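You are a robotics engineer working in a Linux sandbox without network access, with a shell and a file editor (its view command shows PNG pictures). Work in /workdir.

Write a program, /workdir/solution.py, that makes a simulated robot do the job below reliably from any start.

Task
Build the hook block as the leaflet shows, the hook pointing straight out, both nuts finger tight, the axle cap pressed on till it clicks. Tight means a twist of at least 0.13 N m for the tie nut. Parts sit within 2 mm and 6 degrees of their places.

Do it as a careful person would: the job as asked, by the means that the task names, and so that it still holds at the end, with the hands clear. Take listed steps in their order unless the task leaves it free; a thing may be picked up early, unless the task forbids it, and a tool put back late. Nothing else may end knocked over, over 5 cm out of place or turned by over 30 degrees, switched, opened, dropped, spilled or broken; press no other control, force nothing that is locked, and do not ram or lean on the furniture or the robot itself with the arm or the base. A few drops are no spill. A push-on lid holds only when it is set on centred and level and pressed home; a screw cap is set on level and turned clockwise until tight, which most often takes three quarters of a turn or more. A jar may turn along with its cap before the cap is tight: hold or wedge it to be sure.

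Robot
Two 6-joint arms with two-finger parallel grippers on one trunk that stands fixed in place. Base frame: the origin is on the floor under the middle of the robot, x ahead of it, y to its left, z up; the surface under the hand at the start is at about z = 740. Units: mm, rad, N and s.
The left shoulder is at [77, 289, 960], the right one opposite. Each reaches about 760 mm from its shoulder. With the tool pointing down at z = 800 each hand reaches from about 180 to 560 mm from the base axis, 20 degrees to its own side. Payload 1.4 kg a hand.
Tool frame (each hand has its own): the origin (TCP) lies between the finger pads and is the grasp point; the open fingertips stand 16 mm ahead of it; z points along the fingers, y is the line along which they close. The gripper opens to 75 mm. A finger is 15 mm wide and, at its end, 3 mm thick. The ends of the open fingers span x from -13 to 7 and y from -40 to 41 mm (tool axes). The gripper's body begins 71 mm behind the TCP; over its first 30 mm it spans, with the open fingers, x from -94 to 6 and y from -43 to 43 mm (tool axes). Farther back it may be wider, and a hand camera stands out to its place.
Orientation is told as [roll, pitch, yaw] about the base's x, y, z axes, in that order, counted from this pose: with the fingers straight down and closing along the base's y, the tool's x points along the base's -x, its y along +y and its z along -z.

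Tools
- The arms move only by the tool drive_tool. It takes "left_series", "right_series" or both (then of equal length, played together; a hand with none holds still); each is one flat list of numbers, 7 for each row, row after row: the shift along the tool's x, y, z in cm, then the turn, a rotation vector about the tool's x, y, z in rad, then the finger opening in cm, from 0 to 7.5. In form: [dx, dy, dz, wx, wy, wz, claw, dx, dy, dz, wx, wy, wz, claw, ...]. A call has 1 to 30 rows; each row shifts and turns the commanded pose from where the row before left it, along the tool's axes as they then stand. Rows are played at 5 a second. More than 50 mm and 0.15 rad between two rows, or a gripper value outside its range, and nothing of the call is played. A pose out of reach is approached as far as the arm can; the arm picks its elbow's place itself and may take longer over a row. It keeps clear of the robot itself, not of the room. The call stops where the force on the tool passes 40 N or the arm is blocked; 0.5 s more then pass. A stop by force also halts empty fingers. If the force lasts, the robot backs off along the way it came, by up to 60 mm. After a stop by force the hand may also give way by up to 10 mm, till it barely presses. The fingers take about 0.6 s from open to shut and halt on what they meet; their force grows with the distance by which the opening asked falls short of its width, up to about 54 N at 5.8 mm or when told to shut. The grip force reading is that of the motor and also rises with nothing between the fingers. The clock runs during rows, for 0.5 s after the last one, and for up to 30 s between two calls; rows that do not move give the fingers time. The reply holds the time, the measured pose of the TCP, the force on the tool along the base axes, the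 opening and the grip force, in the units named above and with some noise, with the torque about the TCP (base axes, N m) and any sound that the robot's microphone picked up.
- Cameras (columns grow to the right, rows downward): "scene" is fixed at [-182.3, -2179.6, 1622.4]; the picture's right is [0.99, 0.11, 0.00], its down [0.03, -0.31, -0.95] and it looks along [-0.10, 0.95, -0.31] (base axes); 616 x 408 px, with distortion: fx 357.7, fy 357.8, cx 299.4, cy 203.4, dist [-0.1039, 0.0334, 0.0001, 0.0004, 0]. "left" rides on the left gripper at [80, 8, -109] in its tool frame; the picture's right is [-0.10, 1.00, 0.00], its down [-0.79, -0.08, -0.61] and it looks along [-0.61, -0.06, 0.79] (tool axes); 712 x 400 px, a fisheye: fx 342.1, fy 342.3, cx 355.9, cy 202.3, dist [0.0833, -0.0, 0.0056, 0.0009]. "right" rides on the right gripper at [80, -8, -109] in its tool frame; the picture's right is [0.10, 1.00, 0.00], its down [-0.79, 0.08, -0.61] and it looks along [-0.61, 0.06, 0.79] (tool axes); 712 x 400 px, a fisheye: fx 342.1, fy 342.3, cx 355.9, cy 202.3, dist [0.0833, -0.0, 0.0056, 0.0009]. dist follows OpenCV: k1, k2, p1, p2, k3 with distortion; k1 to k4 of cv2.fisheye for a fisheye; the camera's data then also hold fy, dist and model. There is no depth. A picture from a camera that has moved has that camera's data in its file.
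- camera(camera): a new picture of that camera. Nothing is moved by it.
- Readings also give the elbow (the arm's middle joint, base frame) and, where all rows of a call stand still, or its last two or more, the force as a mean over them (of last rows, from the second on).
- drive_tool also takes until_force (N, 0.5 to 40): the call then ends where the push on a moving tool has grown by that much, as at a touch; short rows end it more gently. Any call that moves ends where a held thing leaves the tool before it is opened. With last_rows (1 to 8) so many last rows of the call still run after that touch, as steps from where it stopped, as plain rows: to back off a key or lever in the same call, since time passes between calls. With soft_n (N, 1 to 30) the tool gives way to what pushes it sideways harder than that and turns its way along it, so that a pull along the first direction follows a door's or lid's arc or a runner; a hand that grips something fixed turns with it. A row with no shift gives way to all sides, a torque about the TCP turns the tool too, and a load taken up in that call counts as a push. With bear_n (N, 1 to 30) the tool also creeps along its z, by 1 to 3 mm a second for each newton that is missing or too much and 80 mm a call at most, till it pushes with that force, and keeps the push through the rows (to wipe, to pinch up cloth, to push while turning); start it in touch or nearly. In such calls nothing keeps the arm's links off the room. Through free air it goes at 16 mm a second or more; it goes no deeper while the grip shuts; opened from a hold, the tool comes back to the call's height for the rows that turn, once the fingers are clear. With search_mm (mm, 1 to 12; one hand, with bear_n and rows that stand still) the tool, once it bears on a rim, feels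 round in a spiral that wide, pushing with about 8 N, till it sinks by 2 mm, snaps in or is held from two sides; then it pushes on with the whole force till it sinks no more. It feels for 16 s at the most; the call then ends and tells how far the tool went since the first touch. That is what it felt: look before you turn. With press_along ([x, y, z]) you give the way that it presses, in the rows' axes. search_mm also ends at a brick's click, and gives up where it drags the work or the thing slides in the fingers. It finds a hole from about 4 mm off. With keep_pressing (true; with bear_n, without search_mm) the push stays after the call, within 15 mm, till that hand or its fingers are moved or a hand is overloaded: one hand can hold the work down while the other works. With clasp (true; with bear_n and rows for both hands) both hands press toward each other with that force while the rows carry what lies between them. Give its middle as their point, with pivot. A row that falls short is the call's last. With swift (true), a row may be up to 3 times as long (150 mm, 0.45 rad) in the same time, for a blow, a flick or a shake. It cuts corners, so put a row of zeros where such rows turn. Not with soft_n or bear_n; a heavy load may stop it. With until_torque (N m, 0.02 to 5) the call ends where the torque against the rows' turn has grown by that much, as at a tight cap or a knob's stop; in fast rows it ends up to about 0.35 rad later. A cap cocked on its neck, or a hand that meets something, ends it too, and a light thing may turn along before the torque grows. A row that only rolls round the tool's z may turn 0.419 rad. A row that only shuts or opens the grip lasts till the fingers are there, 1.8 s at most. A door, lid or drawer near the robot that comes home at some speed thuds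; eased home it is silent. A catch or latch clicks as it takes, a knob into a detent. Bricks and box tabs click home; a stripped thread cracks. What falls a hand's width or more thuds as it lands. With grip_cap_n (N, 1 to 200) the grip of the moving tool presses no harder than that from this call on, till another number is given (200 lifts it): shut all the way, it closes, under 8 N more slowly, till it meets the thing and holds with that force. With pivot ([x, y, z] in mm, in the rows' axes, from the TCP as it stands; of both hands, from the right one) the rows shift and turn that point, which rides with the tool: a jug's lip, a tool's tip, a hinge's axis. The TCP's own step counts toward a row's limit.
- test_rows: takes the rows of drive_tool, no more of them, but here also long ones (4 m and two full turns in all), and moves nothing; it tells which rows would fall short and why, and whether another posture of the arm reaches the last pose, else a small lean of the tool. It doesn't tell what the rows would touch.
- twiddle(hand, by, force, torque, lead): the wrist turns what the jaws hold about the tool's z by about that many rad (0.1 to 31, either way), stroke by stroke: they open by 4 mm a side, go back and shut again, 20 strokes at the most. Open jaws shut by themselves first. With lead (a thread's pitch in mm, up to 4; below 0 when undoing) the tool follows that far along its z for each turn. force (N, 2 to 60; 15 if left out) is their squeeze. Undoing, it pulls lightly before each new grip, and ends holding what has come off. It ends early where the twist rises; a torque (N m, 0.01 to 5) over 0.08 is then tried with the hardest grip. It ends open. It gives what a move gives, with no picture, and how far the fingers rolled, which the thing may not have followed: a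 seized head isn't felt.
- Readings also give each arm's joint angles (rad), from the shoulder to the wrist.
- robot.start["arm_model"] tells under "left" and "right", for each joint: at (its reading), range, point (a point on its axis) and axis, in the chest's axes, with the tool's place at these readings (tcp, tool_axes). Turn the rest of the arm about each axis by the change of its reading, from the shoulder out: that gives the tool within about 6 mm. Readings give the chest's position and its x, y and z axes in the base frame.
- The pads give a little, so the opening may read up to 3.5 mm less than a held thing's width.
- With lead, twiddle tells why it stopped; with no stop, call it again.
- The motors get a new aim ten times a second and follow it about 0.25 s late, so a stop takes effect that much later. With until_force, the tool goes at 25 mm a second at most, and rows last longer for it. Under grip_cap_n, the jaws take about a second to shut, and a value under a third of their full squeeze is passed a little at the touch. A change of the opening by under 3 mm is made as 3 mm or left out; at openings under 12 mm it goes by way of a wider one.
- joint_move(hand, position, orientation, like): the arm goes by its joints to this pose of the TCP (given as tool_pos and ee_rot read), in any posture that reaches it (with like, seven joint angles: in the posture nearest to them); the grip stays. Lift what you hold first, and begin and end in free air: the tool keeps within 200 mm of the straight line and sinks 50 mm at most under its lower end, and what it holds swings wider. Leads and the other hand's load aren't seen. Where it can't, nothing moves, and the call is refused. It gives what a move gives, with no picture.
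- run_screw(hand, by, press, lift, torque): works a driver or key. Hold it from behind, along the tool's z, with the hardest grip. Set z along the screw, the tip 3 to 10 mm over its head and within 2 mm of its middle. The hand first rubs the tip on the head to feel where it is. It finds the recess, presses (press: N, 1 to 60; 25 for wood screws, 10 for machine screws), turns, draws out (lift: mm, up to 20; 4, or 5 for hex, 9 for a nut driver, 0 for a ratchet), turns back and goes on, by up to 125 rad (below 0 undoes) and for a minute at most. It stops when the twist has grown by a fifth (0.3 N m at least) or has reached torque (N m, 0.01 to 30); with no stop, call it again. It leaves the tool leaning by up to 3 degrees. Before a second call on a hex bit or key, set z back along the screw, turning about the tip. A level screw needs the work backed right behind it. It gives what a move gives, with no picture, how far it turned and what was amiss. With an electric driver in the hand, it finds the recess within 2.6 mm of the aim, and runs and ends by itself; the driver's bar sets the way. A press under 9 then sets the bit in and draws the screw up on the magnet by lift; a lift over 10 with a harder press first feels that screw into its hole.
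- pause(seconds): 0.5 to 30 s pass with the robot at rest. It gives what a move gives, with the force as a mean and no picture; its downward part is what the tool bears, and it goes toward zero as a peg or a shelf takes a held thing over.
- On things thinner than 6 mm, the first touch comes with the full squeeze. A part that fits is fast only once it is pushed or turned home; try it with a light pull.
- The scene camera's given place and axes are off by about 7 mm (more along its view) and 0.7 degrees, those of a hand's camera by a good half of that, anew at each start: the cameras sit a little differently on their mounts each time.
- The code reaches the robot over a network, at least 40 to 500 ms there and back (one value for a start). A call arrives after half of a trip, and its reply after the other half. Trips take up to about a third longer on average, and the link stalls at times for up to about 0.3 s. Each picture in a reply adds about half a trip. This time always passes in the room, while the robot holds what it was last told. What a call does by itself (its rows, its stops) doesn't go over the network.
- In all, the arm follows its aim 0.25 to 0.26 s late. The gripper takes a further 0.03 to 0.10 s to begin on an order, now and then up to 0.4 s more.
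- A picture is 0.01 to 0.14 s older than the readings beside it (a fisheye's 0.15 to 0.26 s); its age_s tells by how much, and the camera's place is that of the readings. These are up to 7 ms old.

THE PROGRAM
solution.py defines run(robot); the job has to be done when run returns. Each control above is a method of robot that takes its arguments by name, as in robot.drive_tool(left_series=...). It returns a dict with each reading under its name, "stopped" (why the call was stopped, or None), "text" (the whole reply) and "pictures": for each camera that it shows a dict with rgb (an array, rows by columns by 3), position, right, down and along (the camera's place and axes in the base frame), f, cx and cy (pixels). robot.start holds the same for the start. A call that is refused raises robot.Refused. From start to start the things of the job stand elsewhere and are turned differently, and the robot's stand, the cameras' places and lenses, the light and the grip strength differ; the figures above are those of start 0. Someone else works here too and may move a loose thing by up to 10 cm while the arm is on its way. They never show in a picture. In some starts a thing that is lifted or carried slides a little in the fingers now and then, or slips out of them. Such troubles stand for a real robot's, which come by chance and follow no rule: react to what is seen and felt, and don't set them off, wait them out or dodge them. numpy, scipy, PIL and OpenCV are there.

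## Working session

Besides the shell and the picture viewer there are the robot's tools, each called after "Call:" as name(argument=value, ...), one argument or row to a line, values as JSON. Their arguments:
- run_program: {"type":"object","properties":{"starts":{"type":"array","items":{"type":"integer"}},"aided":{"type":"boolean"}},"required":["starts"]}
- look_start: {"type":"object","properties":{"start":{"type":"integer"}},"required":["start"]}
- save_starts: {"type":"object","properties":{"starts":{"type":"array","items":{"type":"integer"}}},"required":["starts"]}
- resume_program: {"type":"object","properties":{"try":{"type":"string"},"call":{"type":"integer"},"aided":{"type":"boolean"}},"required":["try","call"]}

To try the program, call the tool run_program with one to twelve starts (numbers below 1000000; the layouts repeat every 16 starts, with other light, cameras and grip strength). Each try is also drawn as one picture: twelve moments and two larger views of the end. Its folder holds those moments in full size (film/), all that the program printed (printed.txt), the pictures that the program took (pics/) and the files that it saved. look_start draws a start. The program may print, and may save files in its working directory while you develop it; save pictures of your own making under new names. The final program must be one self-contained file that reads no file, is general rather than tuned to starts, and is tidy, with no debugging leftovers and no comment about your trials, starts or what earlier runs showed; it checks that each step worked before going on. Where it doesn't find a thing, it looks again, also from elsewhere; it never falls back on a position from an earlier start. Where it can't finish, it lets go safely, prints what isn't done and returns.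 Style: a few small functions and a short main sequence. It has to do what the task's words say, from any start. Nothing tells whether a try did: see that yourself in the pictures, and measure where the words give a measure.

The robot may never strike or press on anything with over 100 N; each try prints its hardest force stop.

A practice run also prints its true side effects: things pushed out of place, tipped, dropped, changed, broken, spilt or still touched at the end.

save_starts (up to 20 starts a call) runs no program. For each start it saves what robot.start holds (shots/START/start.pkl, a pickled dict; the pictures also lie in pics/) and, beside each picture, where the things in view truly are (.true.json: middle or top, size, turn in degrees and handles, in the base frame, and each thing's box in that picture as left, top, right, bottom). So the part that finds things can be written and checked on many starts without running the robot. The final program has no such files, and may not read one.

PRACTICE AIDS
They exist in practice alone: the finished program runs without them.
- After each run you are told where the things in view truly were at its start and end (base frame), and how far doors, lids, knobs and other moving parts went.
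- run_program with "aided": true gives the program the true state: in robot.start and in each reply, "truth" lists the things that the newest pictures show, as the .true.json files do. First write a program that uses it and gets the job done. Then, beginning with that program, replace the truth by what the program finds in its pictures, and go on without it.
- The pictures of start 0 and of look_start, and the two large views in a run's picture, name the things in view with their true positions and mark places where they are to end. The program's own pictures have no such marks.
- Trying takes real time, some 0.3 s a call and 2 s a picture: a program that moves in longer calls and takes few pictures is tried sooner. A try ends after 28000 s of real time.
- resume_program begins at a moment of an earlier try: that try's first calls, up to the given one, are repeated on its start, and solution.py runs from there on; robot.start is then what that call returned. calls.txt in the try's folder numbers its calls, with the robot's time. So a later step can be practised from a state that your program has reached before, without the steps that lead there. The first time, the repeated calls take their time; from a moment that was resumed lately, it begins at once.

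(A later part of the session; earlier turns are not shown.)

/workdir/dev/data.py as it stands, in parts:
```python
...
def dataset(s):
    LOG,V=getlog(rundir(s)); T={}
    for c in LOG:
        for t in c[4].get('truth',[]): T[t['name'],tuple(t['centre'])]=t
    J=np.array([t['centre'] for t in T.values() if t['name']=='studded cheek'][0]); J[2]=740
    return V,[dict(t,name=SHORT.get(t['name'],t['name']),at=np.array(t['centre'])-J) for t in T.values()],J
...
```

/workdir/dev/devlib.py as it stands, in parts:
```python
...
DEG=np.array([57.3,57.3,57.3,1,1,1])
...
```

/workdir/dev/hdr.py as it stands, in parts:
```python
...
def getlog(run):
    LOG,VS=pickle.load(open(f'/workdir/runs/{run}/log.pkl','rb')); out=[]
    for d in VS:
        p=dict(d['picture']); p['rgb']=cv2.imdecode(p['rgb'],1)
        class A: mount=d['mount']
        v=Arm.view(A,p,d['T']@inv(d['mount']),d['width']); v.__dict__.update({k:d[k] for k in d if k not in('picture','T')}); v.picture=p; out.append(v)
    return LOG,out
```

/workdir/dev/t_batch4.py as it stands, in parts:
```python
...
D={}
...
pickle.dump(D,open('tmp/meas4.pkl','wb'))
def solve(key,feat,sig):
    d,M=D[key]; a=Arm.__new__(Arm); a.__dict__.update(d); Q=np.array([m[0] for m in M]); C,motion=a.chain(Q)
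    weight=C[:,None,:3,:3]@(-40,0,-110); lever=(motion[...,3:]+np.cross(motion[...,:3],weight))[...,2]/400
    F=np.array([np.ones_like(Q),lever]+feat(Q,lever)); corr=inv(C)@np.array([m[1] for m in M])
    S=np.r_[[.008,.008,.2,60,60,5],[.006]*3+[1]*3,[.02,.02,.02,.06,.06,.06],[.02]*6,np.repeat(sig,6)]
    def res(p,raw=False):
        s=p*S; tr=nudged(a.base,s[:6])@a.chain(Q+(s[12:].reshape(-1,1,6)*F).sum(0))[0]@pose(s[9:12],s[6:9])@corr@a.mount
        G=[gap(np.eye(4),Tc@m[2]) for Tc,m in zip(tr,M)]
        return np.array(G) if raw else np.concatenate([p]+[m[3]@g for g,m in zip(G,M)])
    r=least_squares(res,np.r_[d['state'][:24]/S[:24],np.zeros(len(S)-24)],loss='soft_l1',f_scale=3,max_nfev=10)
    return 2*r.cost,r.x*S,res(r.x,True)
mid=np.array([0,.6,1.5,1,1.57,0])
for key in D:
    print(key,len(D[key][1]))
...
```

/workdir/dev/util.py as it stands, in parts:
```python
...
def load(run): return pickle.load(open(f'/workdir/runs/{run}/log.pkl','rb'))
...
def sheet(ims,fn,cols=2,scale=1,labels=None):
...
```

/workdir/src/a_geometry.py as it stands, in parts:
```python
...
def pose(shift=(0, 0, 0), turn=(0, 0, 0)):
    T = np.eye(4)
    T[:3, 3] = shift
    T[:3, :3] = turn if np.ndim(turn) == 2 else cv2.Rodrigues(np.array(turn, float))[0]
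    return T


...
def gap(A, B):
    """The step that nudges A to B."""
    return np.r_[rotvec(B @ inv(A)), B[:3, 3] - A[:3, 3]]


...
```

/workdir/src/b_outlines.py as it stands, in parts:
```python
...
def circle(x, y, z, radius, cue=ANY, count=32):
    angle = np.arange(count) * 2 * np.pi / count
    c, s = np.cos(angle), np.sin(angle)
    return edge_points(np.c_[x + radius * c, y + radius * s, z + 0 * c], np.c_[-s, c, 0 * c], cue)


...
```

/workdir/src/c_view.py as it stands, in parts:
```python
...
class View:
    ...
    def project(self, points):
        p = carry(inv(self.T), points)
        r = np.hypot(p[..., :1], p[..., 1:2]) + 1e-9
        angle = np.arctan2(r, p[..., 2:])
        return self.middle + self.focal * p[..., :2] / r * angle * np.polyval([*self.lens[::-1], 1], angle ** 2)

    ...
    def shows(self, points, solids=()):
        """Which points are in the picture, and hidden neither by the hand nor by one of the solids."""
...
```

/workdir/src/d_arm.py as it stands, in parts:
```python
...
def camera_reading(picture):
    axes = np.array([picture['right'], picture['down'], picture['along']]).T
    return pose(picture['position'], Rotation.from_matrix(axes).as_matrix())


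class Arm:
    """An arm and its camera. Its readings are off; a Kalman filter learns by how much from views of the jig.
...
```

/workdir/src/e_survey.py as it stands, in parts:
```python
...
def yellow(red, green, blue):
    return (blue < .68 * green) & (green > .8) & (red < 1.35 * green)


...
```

View /workdir/tmp/a.png

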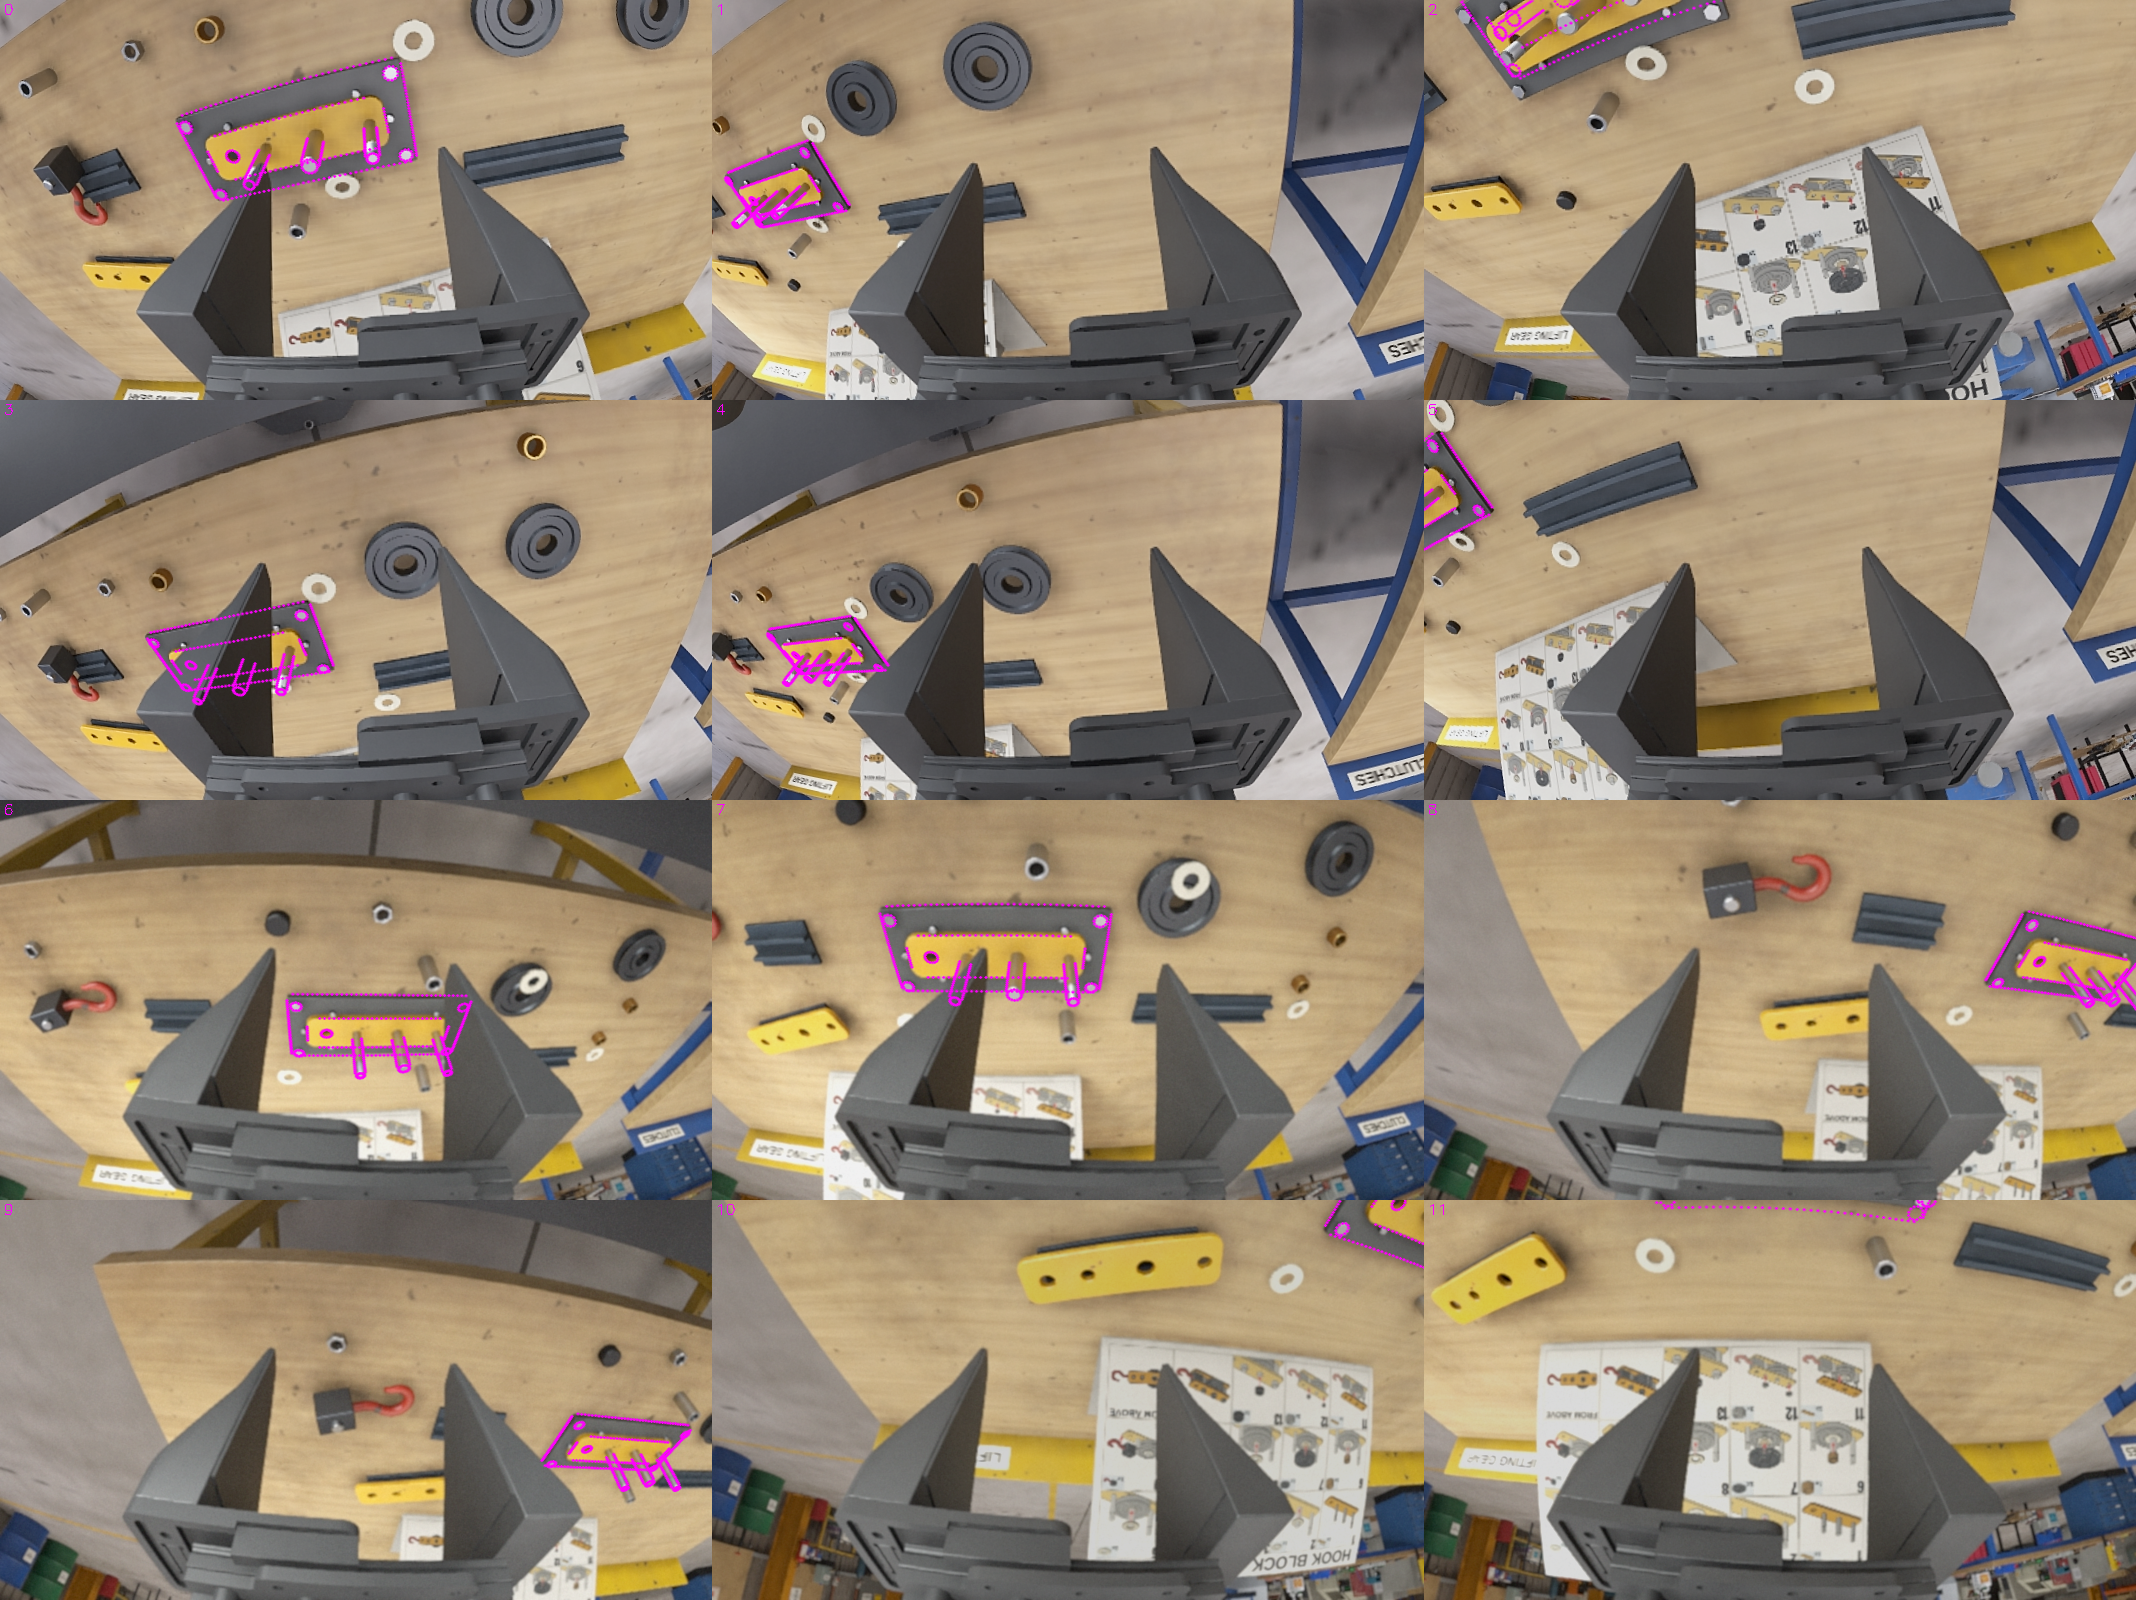

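```bash
cd /workdir && python3 - <<'E'
s=open('/workdir/dev/t_batch4.py').read(); exec(s.split("D={}\n")[0]); D=pickle.load(open('tmp/meas4.pkl','rb'))
for key,J in [((12,'left'),(415,-79,740))]:
    d,M=D[key]; a=Arm.__new__(Arm); a.__dict__.update(d)
    LOG,V=getlog('014_start12'); V=[v for v in V if v.side=='left']
    for (q,rd,Z,W),v in zip(M,V):
        tool=pose(J)@inv(Z)@inv(a.mount); g=gap(rd,tool); rep=LOG[v.n-2][4]
        print(' '.join('%5.2f'%x for x in q),'|',' '.join('%5.1f'%x for x in g*DEG),'|',rd[:3,3].round(),np.array(rep['left_ft_force']).round(),[k[-20:] for k in rep if 'reach' in k], np.round(v.picture['age_s'],2), norm(inv(camera_reading(v.picture))@rd@a.mount-np.eye(4)).round(1))
E
```

```text
 0.69  1.05  0.58  1.32  1.45 -0.80 |   1.6   3.7  -8.6  -6.1   7.1  -9.9 | [462. -20. 895.] [ 4. -5.  2.] [] 0.24 3.4
 0.68  0.62  1.35  1.11  1.24 -1.50 |  -0.2   2.7  -7.3   7.2   6.2  -5.1 | [388.  16. 889.] [ 3. -3. -0.] [] 0.25 3.7
 0.71  0.84  0.92  1.45  1.50  0.55 |   0.2   3.4  -7.1   5.6  15.1  -0.7 | [351.   4. 912.] [-5.  4. -3.] [] 0.23 4.0
 0.72  0.92  0.76  1.44  1.43  1.19 |   0.8   2.6  -7.5  -1.7  14.6  -4.0 | [370. -58. 920.] [-5.  6. -4.] [] 0.24 5.1
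 0.81  0.98  0.56  1.44  1.53 -0.45 |   2.1   3.3  -8.2   0.5  10.8  -7.7 | [400. -41. 931.] [ 1. -1. -2.] [] 0.22 3.5
 0.93  0.91  0.72  1.45  1.62 -0.56 |   2.4   3.6  -7.4  13.3  13.9  -6.1 | [355. -47. 927.] [ 3. -3. -1.] ['s far as the arm can'] 0.22 3.2
 0.87  1.00  0.61  1.44  1.63 -1.06 |   2.4   4.3  -8.2   3.2   7.4  -8.2 | [410. -45. 914.] [-4.  6. -4.] [] 0.22 3.1
 0.92  0.95  0.78  1.19  1.77  1.04 |   5.0   3.3  -7.9   3.0  20.3  -9.6 | [ 370. -115.  891.] [-3.  3. -1.] [] 0.23 4.5
 0.95  0.96  0.61  1.32  1.82  1.09 |   5.5   3.4  -8.0  -0.4  20.6 -11.2 | [ 366. -123.  926.] [-3.  5. -2.] [] 0.25 4.9
 0.99  0.76  1.02  1.04  1.66  0.34 |   4.8   1.8  -7.6  10.5  20.6  -9.8 | [ 330. -109.  916.] [-0.  1. -0.] [] 0.23 3.9
 0.62  0.57  1.49  0.56  1.33 -0.40 |   3.0   0.7  -7.2   8.3  14.7  -9.1 | [444.  -6. 891.] [ 3. -2.  0.] [] 0.23 3.7
 0.82  0.46  1.63  0.54  1.44 -0.21 |   3.7   0.3  -7.6   9.3  14.7 -11.4 | [363. -44. 894.] [ 0. -0.  1.] [] 0.25 4.0
 0.71  1.11  0.49  1.42  1.32 -1.35 |   0.7   3.2  -8.2  -8.2   4.4  -9.9 | [455. -42. 887.] [-4.  5. -0.] [] 0.24 3.5
 0.74  0.95  0.67  1.44  1.46  1.26 |   1.5   2.6  -7.8  -5.6  14.2  -6.3 | [379. -74. 927.] [-4.  4. -3.] [] 0.22 5.1
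 0.69  1.05  0.54  1.43  1.55 -0.46 |   1.4   4.3  -8.5  -6.5   7.5  -7.4 | [443.   4. 901.] [-2.  2. -1.] [] 0.23 3.3
 0.72  0.92  0.85  1.32  1.61  0.73 |   1.8   4.0  -7.7   0.0  16.3  -3.7 | [393. -21. 889.] [ 4. -3.  1.] [] 0.22 4.5
 0.80  0.58  1.41  0.97  1.75  1.13 |   3.9   4.0  -7.6   1.1  18.4  -6.7 | [358. -20. 889.] [ 3. -3.  0.] [] 0.24 4.6
 0.81  0.88  0.78  1.45  1.68 -0.55 |   1.9   4.6  -7.4  10.1  13.3  -4.6 | [395.   7. 928.] [ 2. -3. -0.] [] 0.23 2.9
 0.86  0.35  1.81  0.42  1.82  0.50 |   6.5   1.7  -7.4   7.1  18.7 -13.1 | [362. -22. 898.] [1. 1. 0.] [] 0.23 4.6
 0.75  1.10  0.53  1.43  1.57  1.03 |   2.1   3.7  -8.2 -12.6  14.3  -7.1 | [399. -70. 886.] [-2.  1. -1.] [] 0.24 4.8
 0.66  0.99  0.71  1.44  1.56  0.50 |   0.7   3.9  -7.8  -4.3  12.4  -3.3 | [405.   4. 893.] [ 1. -2. -1.] [] 0.24 4.2
 0.84  0.73  1.17  0.92  1.62  0.21 |   3.9   2.3  -7.9   6.8  17.6  -8.4 | [380. -60. 890.] [ 2. -2.  0.] [] 0.24 4.0
 0.80  0.74  1.04  1.46  1.62  0.07 |   0.8   4.5  -7.1   7.6  14.2  -0.0 | [330.  31. 928.] [-3.  3. -0.] [] 0.23 3.6
 0.67  0.98  0.65  1.44  1.22 -1.63 |  -0.2   2.4  -7.9  -3.4   0.9  -8.0 | [448. -29. 908.] [ 0. -1. -2.] [] 0.24 3.4
 0.98  0.91  0.76  1.45  1.62 -0.37 |   2.4   3.6  -7.2  13.9  14.7  -5.0 | [326. -53. 917.] [-3.  7. -3.] [] 0.24 3.2
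 1.02  0.81  0.91  1.10  1.68  0.44 |   5.0   1.8  -7.8  10.2  20.6 -10.6 | [ 323. -125.  924.] [ 2. -2.  0.] [] 0.22 3.8
```

```bash
cd /workdir && cat > dev/t_batch6.py <<'E'
s=open('/workdir/dev/t_batch4.py').read(); a,b=s.split("D={}\n"); b=b[b.index("def solve"):b.index("for key in D")]
exec(a); D0=pickle.load(open('tmp/meas4.pkl','rb')); exec(b.replace("[.02,.02,.02,.06,.06,.06]","[.03,.08,.12,.12,.06,.08]").replace("60,60,5","100,100,8").replace('nfev=10','nfev=25'))
for key in D0:
    for lim in (0,.75,.95):
        D={key:(D0[key][0],[m for m in D0[key][1] if m[0][2]>lim])}
        c,x,G=solve(key,lambda Q,l:[],[]); print(key,lim,len(G),'%5.0f'%c,G.std(0)*DEG,x[12:18]*57.3)
    D=D0
    for name,g in (('exp.15',lambda q:np.exp(-(q-.5)/.15)),('exp.3',lambda q:np.exp(-(q-.5)/.3)),('ramp.8',lambda q:((.8-q)/.3).clip(0)),('ramp1',lambda q:((1-q)/.5).clip(0))):
        c,x,G=solve(key,lambda Q,l:[g(Q[:,2:3])+0*Q],[.03]); print('   ',name,'%5.0f'%c,G.std(0)*DEG,x[12:18]*57.3,x[24:]*57.3)
E
python3 dev/t_batch6.py
```

```text
(12, 'right') 0 26   169 [0.1  0.13 0.11 0.46 0.67 0.24] [ 0.13 -1.06  1.5   1.15  0.91  6.37]
(12, 'right') 0.75 26   169 [0.1  0.13 0.11 0.46 0.67 0.24] [ 0.13 -1.06  1.5   1.15  0.91  6.37]
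(12, 'right') 0.95 20   103 [0.08 0.14 0.1  0.45 0.53 0.21] [ 0.13 -1.36  1.79  1.2   0.88  6.35]
    exp.15   147 [0.08 0.13 0.09 0.48 0.57 0.27] [ 0.13 -1.3   1.58  1.45  0.87  6.33] [ 0.5  -0.87  0.23 -0.69 -0.54 -0.95]
    exp.3   146 [0.07 0.12 0.09 0.48 0.57 0.27] [ 0.13 -1.55  1.65  1.52  0.88  6.34] [ 0.15 -1.19  1.57 -1.27 -0.13 -0.39]
    ramp.8   155 [0.09 0.14 0.1  0.45 0.62 0.25] [ 0.13 -1.11  1.58  1.14  0.89  6.35] [ 1.29 -0.25  0.15 -0.18 -1.05 -0.46]
    ramp1   146 [0.07 0.14 0.1  0.48 0.57 0.28] [ 0.13 -1.35  1.65  1.43  0.87  6.34] [ 0.14 -0.7   0.85 -0.72 -0.22 -0.34]
(12, 'left') 0 26  2692 [0.21 0.4  0.35 5.26 2.72 1.05] [-0.14  0.98 -2.36  6.5  -0.97 -7.46]
(12, 'left') 0.75 15   274 [0.17 0.19 0.16 1.3  1.2  0.63] [-0.24 -0.53  0.45  4.12 -1.81 -8.12]
(12, 'left') 0.95 8    85 [0.16 0.14 0.11 0.54 1.15 0.72] [-0.22 -0.05 -0.27  4.52 -1.85 -8.21]
    exp.15   977 [0.17 0.22 0.22 2.42 1.33 0.6 ] [-0.27 -0.6   1.22  3.59 -1.52 -8.16] [ 1.57 -6.04 11.92 -5.8  -0.3   0.74]
    exp.3  1041 [0.16 0.24 0.24 2.46 1.34 0.68] [-0.3  -1.15  3.97  0.78 -1.38 -8.08] [ 1.56 -8.77 17.26 -8.59 -0.17  0.75]
    ramp.8   919 [0.17 0.24 0.2  2.13 1.3  0.67] [-0.31  0.84  0.26  3.35 -1.44 -8.18] [ 1.54 -4.94  9.55 -4.49 -0.11  0.76]
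    ramp1  1315 [0.26 0.29 0.24 3.28 1.11 0.69] [-0.33  3.83 -2.58  4.53 -1.34 -8.31] [ 1.3   0.55 -1.24  1.29 -0.08  0.64]
(13, 'right') 0 25  1565 [0.16 0.26 0.14 3.02 2.04 1.93] [  0.1   -6.18   9.47 -13.09  -0.92   1.64]
(13, 'right') 0.75 21   910 [0.15 0.23 0.11 2.15 1.5  1.52] [  0.12  -3.82   7.52 -11.97  -0.78   2.41]
(13, 'right') 0.95 17   598 [0.13 0.2  0.11 2.09 1.13 1.51] [  0.11  -3.2    5.75 -10.83  -0.79   2.23]
    exp.15  1211 [0.13 0.18 0.14 2.35 1.77 1.63] [  0.1   -6.07   9.16 -11.77  -0.76   2.03] [-0.59  2.39 -4.4   1.9  -0.37 -0.3 ]
    exp.3   912 [0.13 0.29 0.16 1.77 1.36 1.32] [ 0.12 -6.98  8.39 -9.83 -0.53  2.2 ] [-1.17  3.31 -5.67  1.69 -0.3  -0.68]
    ramp.8  1101 [0.14 0.22 0.14 2.11 1.62 1.51] [  0.12  -6.04   9.26 -11.96  -0.72   2.2 ] [-0.98  1.71 -2.82  0.82 -0.42 -0.58]
    ramp1   838 [0.16 0.29 0.14 1.8  1.21 1.22] [  0.14  -5.87   8.73 -10.8   -0.55   2.34] [-1.08  1.88 -2.31  0.15 -0.16 -0.7 ]
(13, 'left') 0 26   407 [0.13 0.17 0.13 1.08 1.19 0.91] [-0.02  0.66 -0.93  2.84  2.61 -0.83]
(13, 'left') 0.75 17   163 [0.12 0.12 0.15 0.62 1.32 0.83] [-0.02  0.21 -0.17  2.14  2.43 -0.79]
(13, 'left') 0.95 8    57 [0.12 0.17 0.18 0.6  1.33 1.  ] [-0.02  1.84 -1.89  1.32  2.32 -0.78]
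    exp.15   314 [0.13 0.13 0.13 0.84 1.19 0.78] [-0.03  0.7  -0.21  1.78  2.51 -0.77] [-0.04 -1.33  3.04 -1.34 -0.11  0.08]
    exp.3   342 [0.15 0.15 0.13 0.9  1.18 0.81] [-0.04  1.57 -1.11  2.07  2.62 -0.77] [-0.11  1.29 -2.09  1.5  -0.24  0.05]
    ramp.8   339 [0.14 0.14 0.13 0.9  1.2  0.83] [-0.03  0.87 -0.64  2.18  2.51 -0.77] [-0.04  0.14  0.03  0.28 -0.15  0.07]
    ramp1   349 [0.15 0.16 0.13 0.91 1.16 0.83] [-0.04  1.64 -1.52  2.5   2.62 -0.78] [-0.08  1.91 -3.48  2.14 -0.2   0.06]
```

```bash
cd /workdir
python3 - <<'E'
exec(open('/workdir/dev/hdr.py').read()); exec(open('dev/data.py').read())
rows=[]
for s in (1,3,5,6,8,10,12,13,14,15):
    V,T,J=dataset(s); row=[]
    for name in ('bush','spacer','nut','cap'):
        for t in [t for t in T if t['name']==name]:
            P=np.array([t['at']]); W=[v for v in V if v.shows(P+circle(0,0,0,14)[:,:3]).all()]; W.sort(key=lambda v:norm(v.T[:3,3]-P))
            for v in (W[:1]+W[2:3]+W[:1])[:2]:
                u=v.project(P)[0]; row.append(cv2.resize(cv2.getRectSubPix(v.rgb,(56,56),tuple(u)).clip(0,255).astype('u1'),None,fx=2,fy=2,interpolation=cv2.INTER_CUBIC))
    rows.append(np.hstack(row))
cv2.imwrite('tmp/a.png',np.vstack(rows)[:,:,::-1])
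E
```

```text
(no output)
```

View /workdir/tmp/a.png

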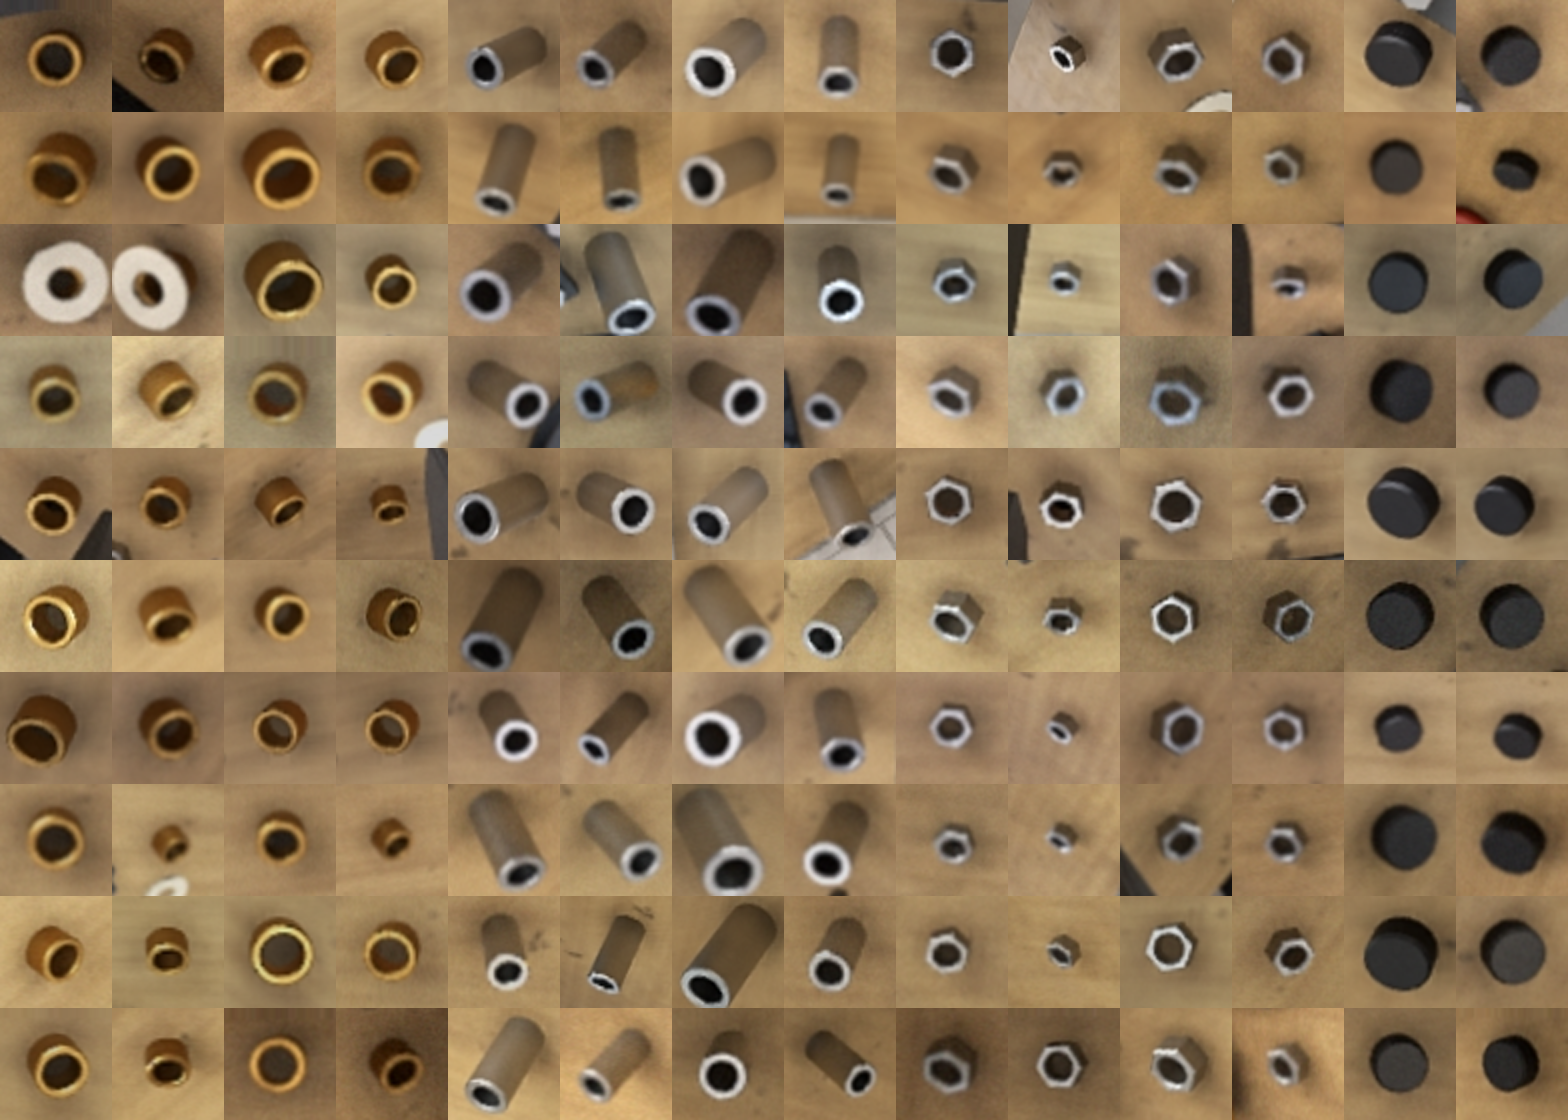

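```bash
cd /workdir && python3 - <<'E'
exec(open('/workdir/dev/hdr.py').read()); exec(open('dev/data.py').read())
ims=[]
for s,i in ((3,2),(5,1),(6,11),(8,12),(12,7),(13,2),(13,16),(14,11),(15,1)):
    V,T,J=dataset(s); v=V[i]; r,g,b=v.tint.transpose(2,0,1)+.02; k=np.log(b/r); im=np.full(v.rgb.shape,128,'u1')
    im[k>.2]=(90,140,160); im[k>.35]=(0,160,255); im[(k>.2)&(r<.55)]=(0,0,90); im[(k>.2)&(r>.95)]=(255,255,255); im[k<-.2]=(170,130,90); im[k<-.35]=(255,140,0); im[yellow(r,g,b)]=(255,255,0); im[r>1.6*g]=(255,0,0); im[v.free==0]//=2
    ims.append(im)
sheet(ims,'tmp/a.png',3,.8)
E
```

```text
(no output)
```

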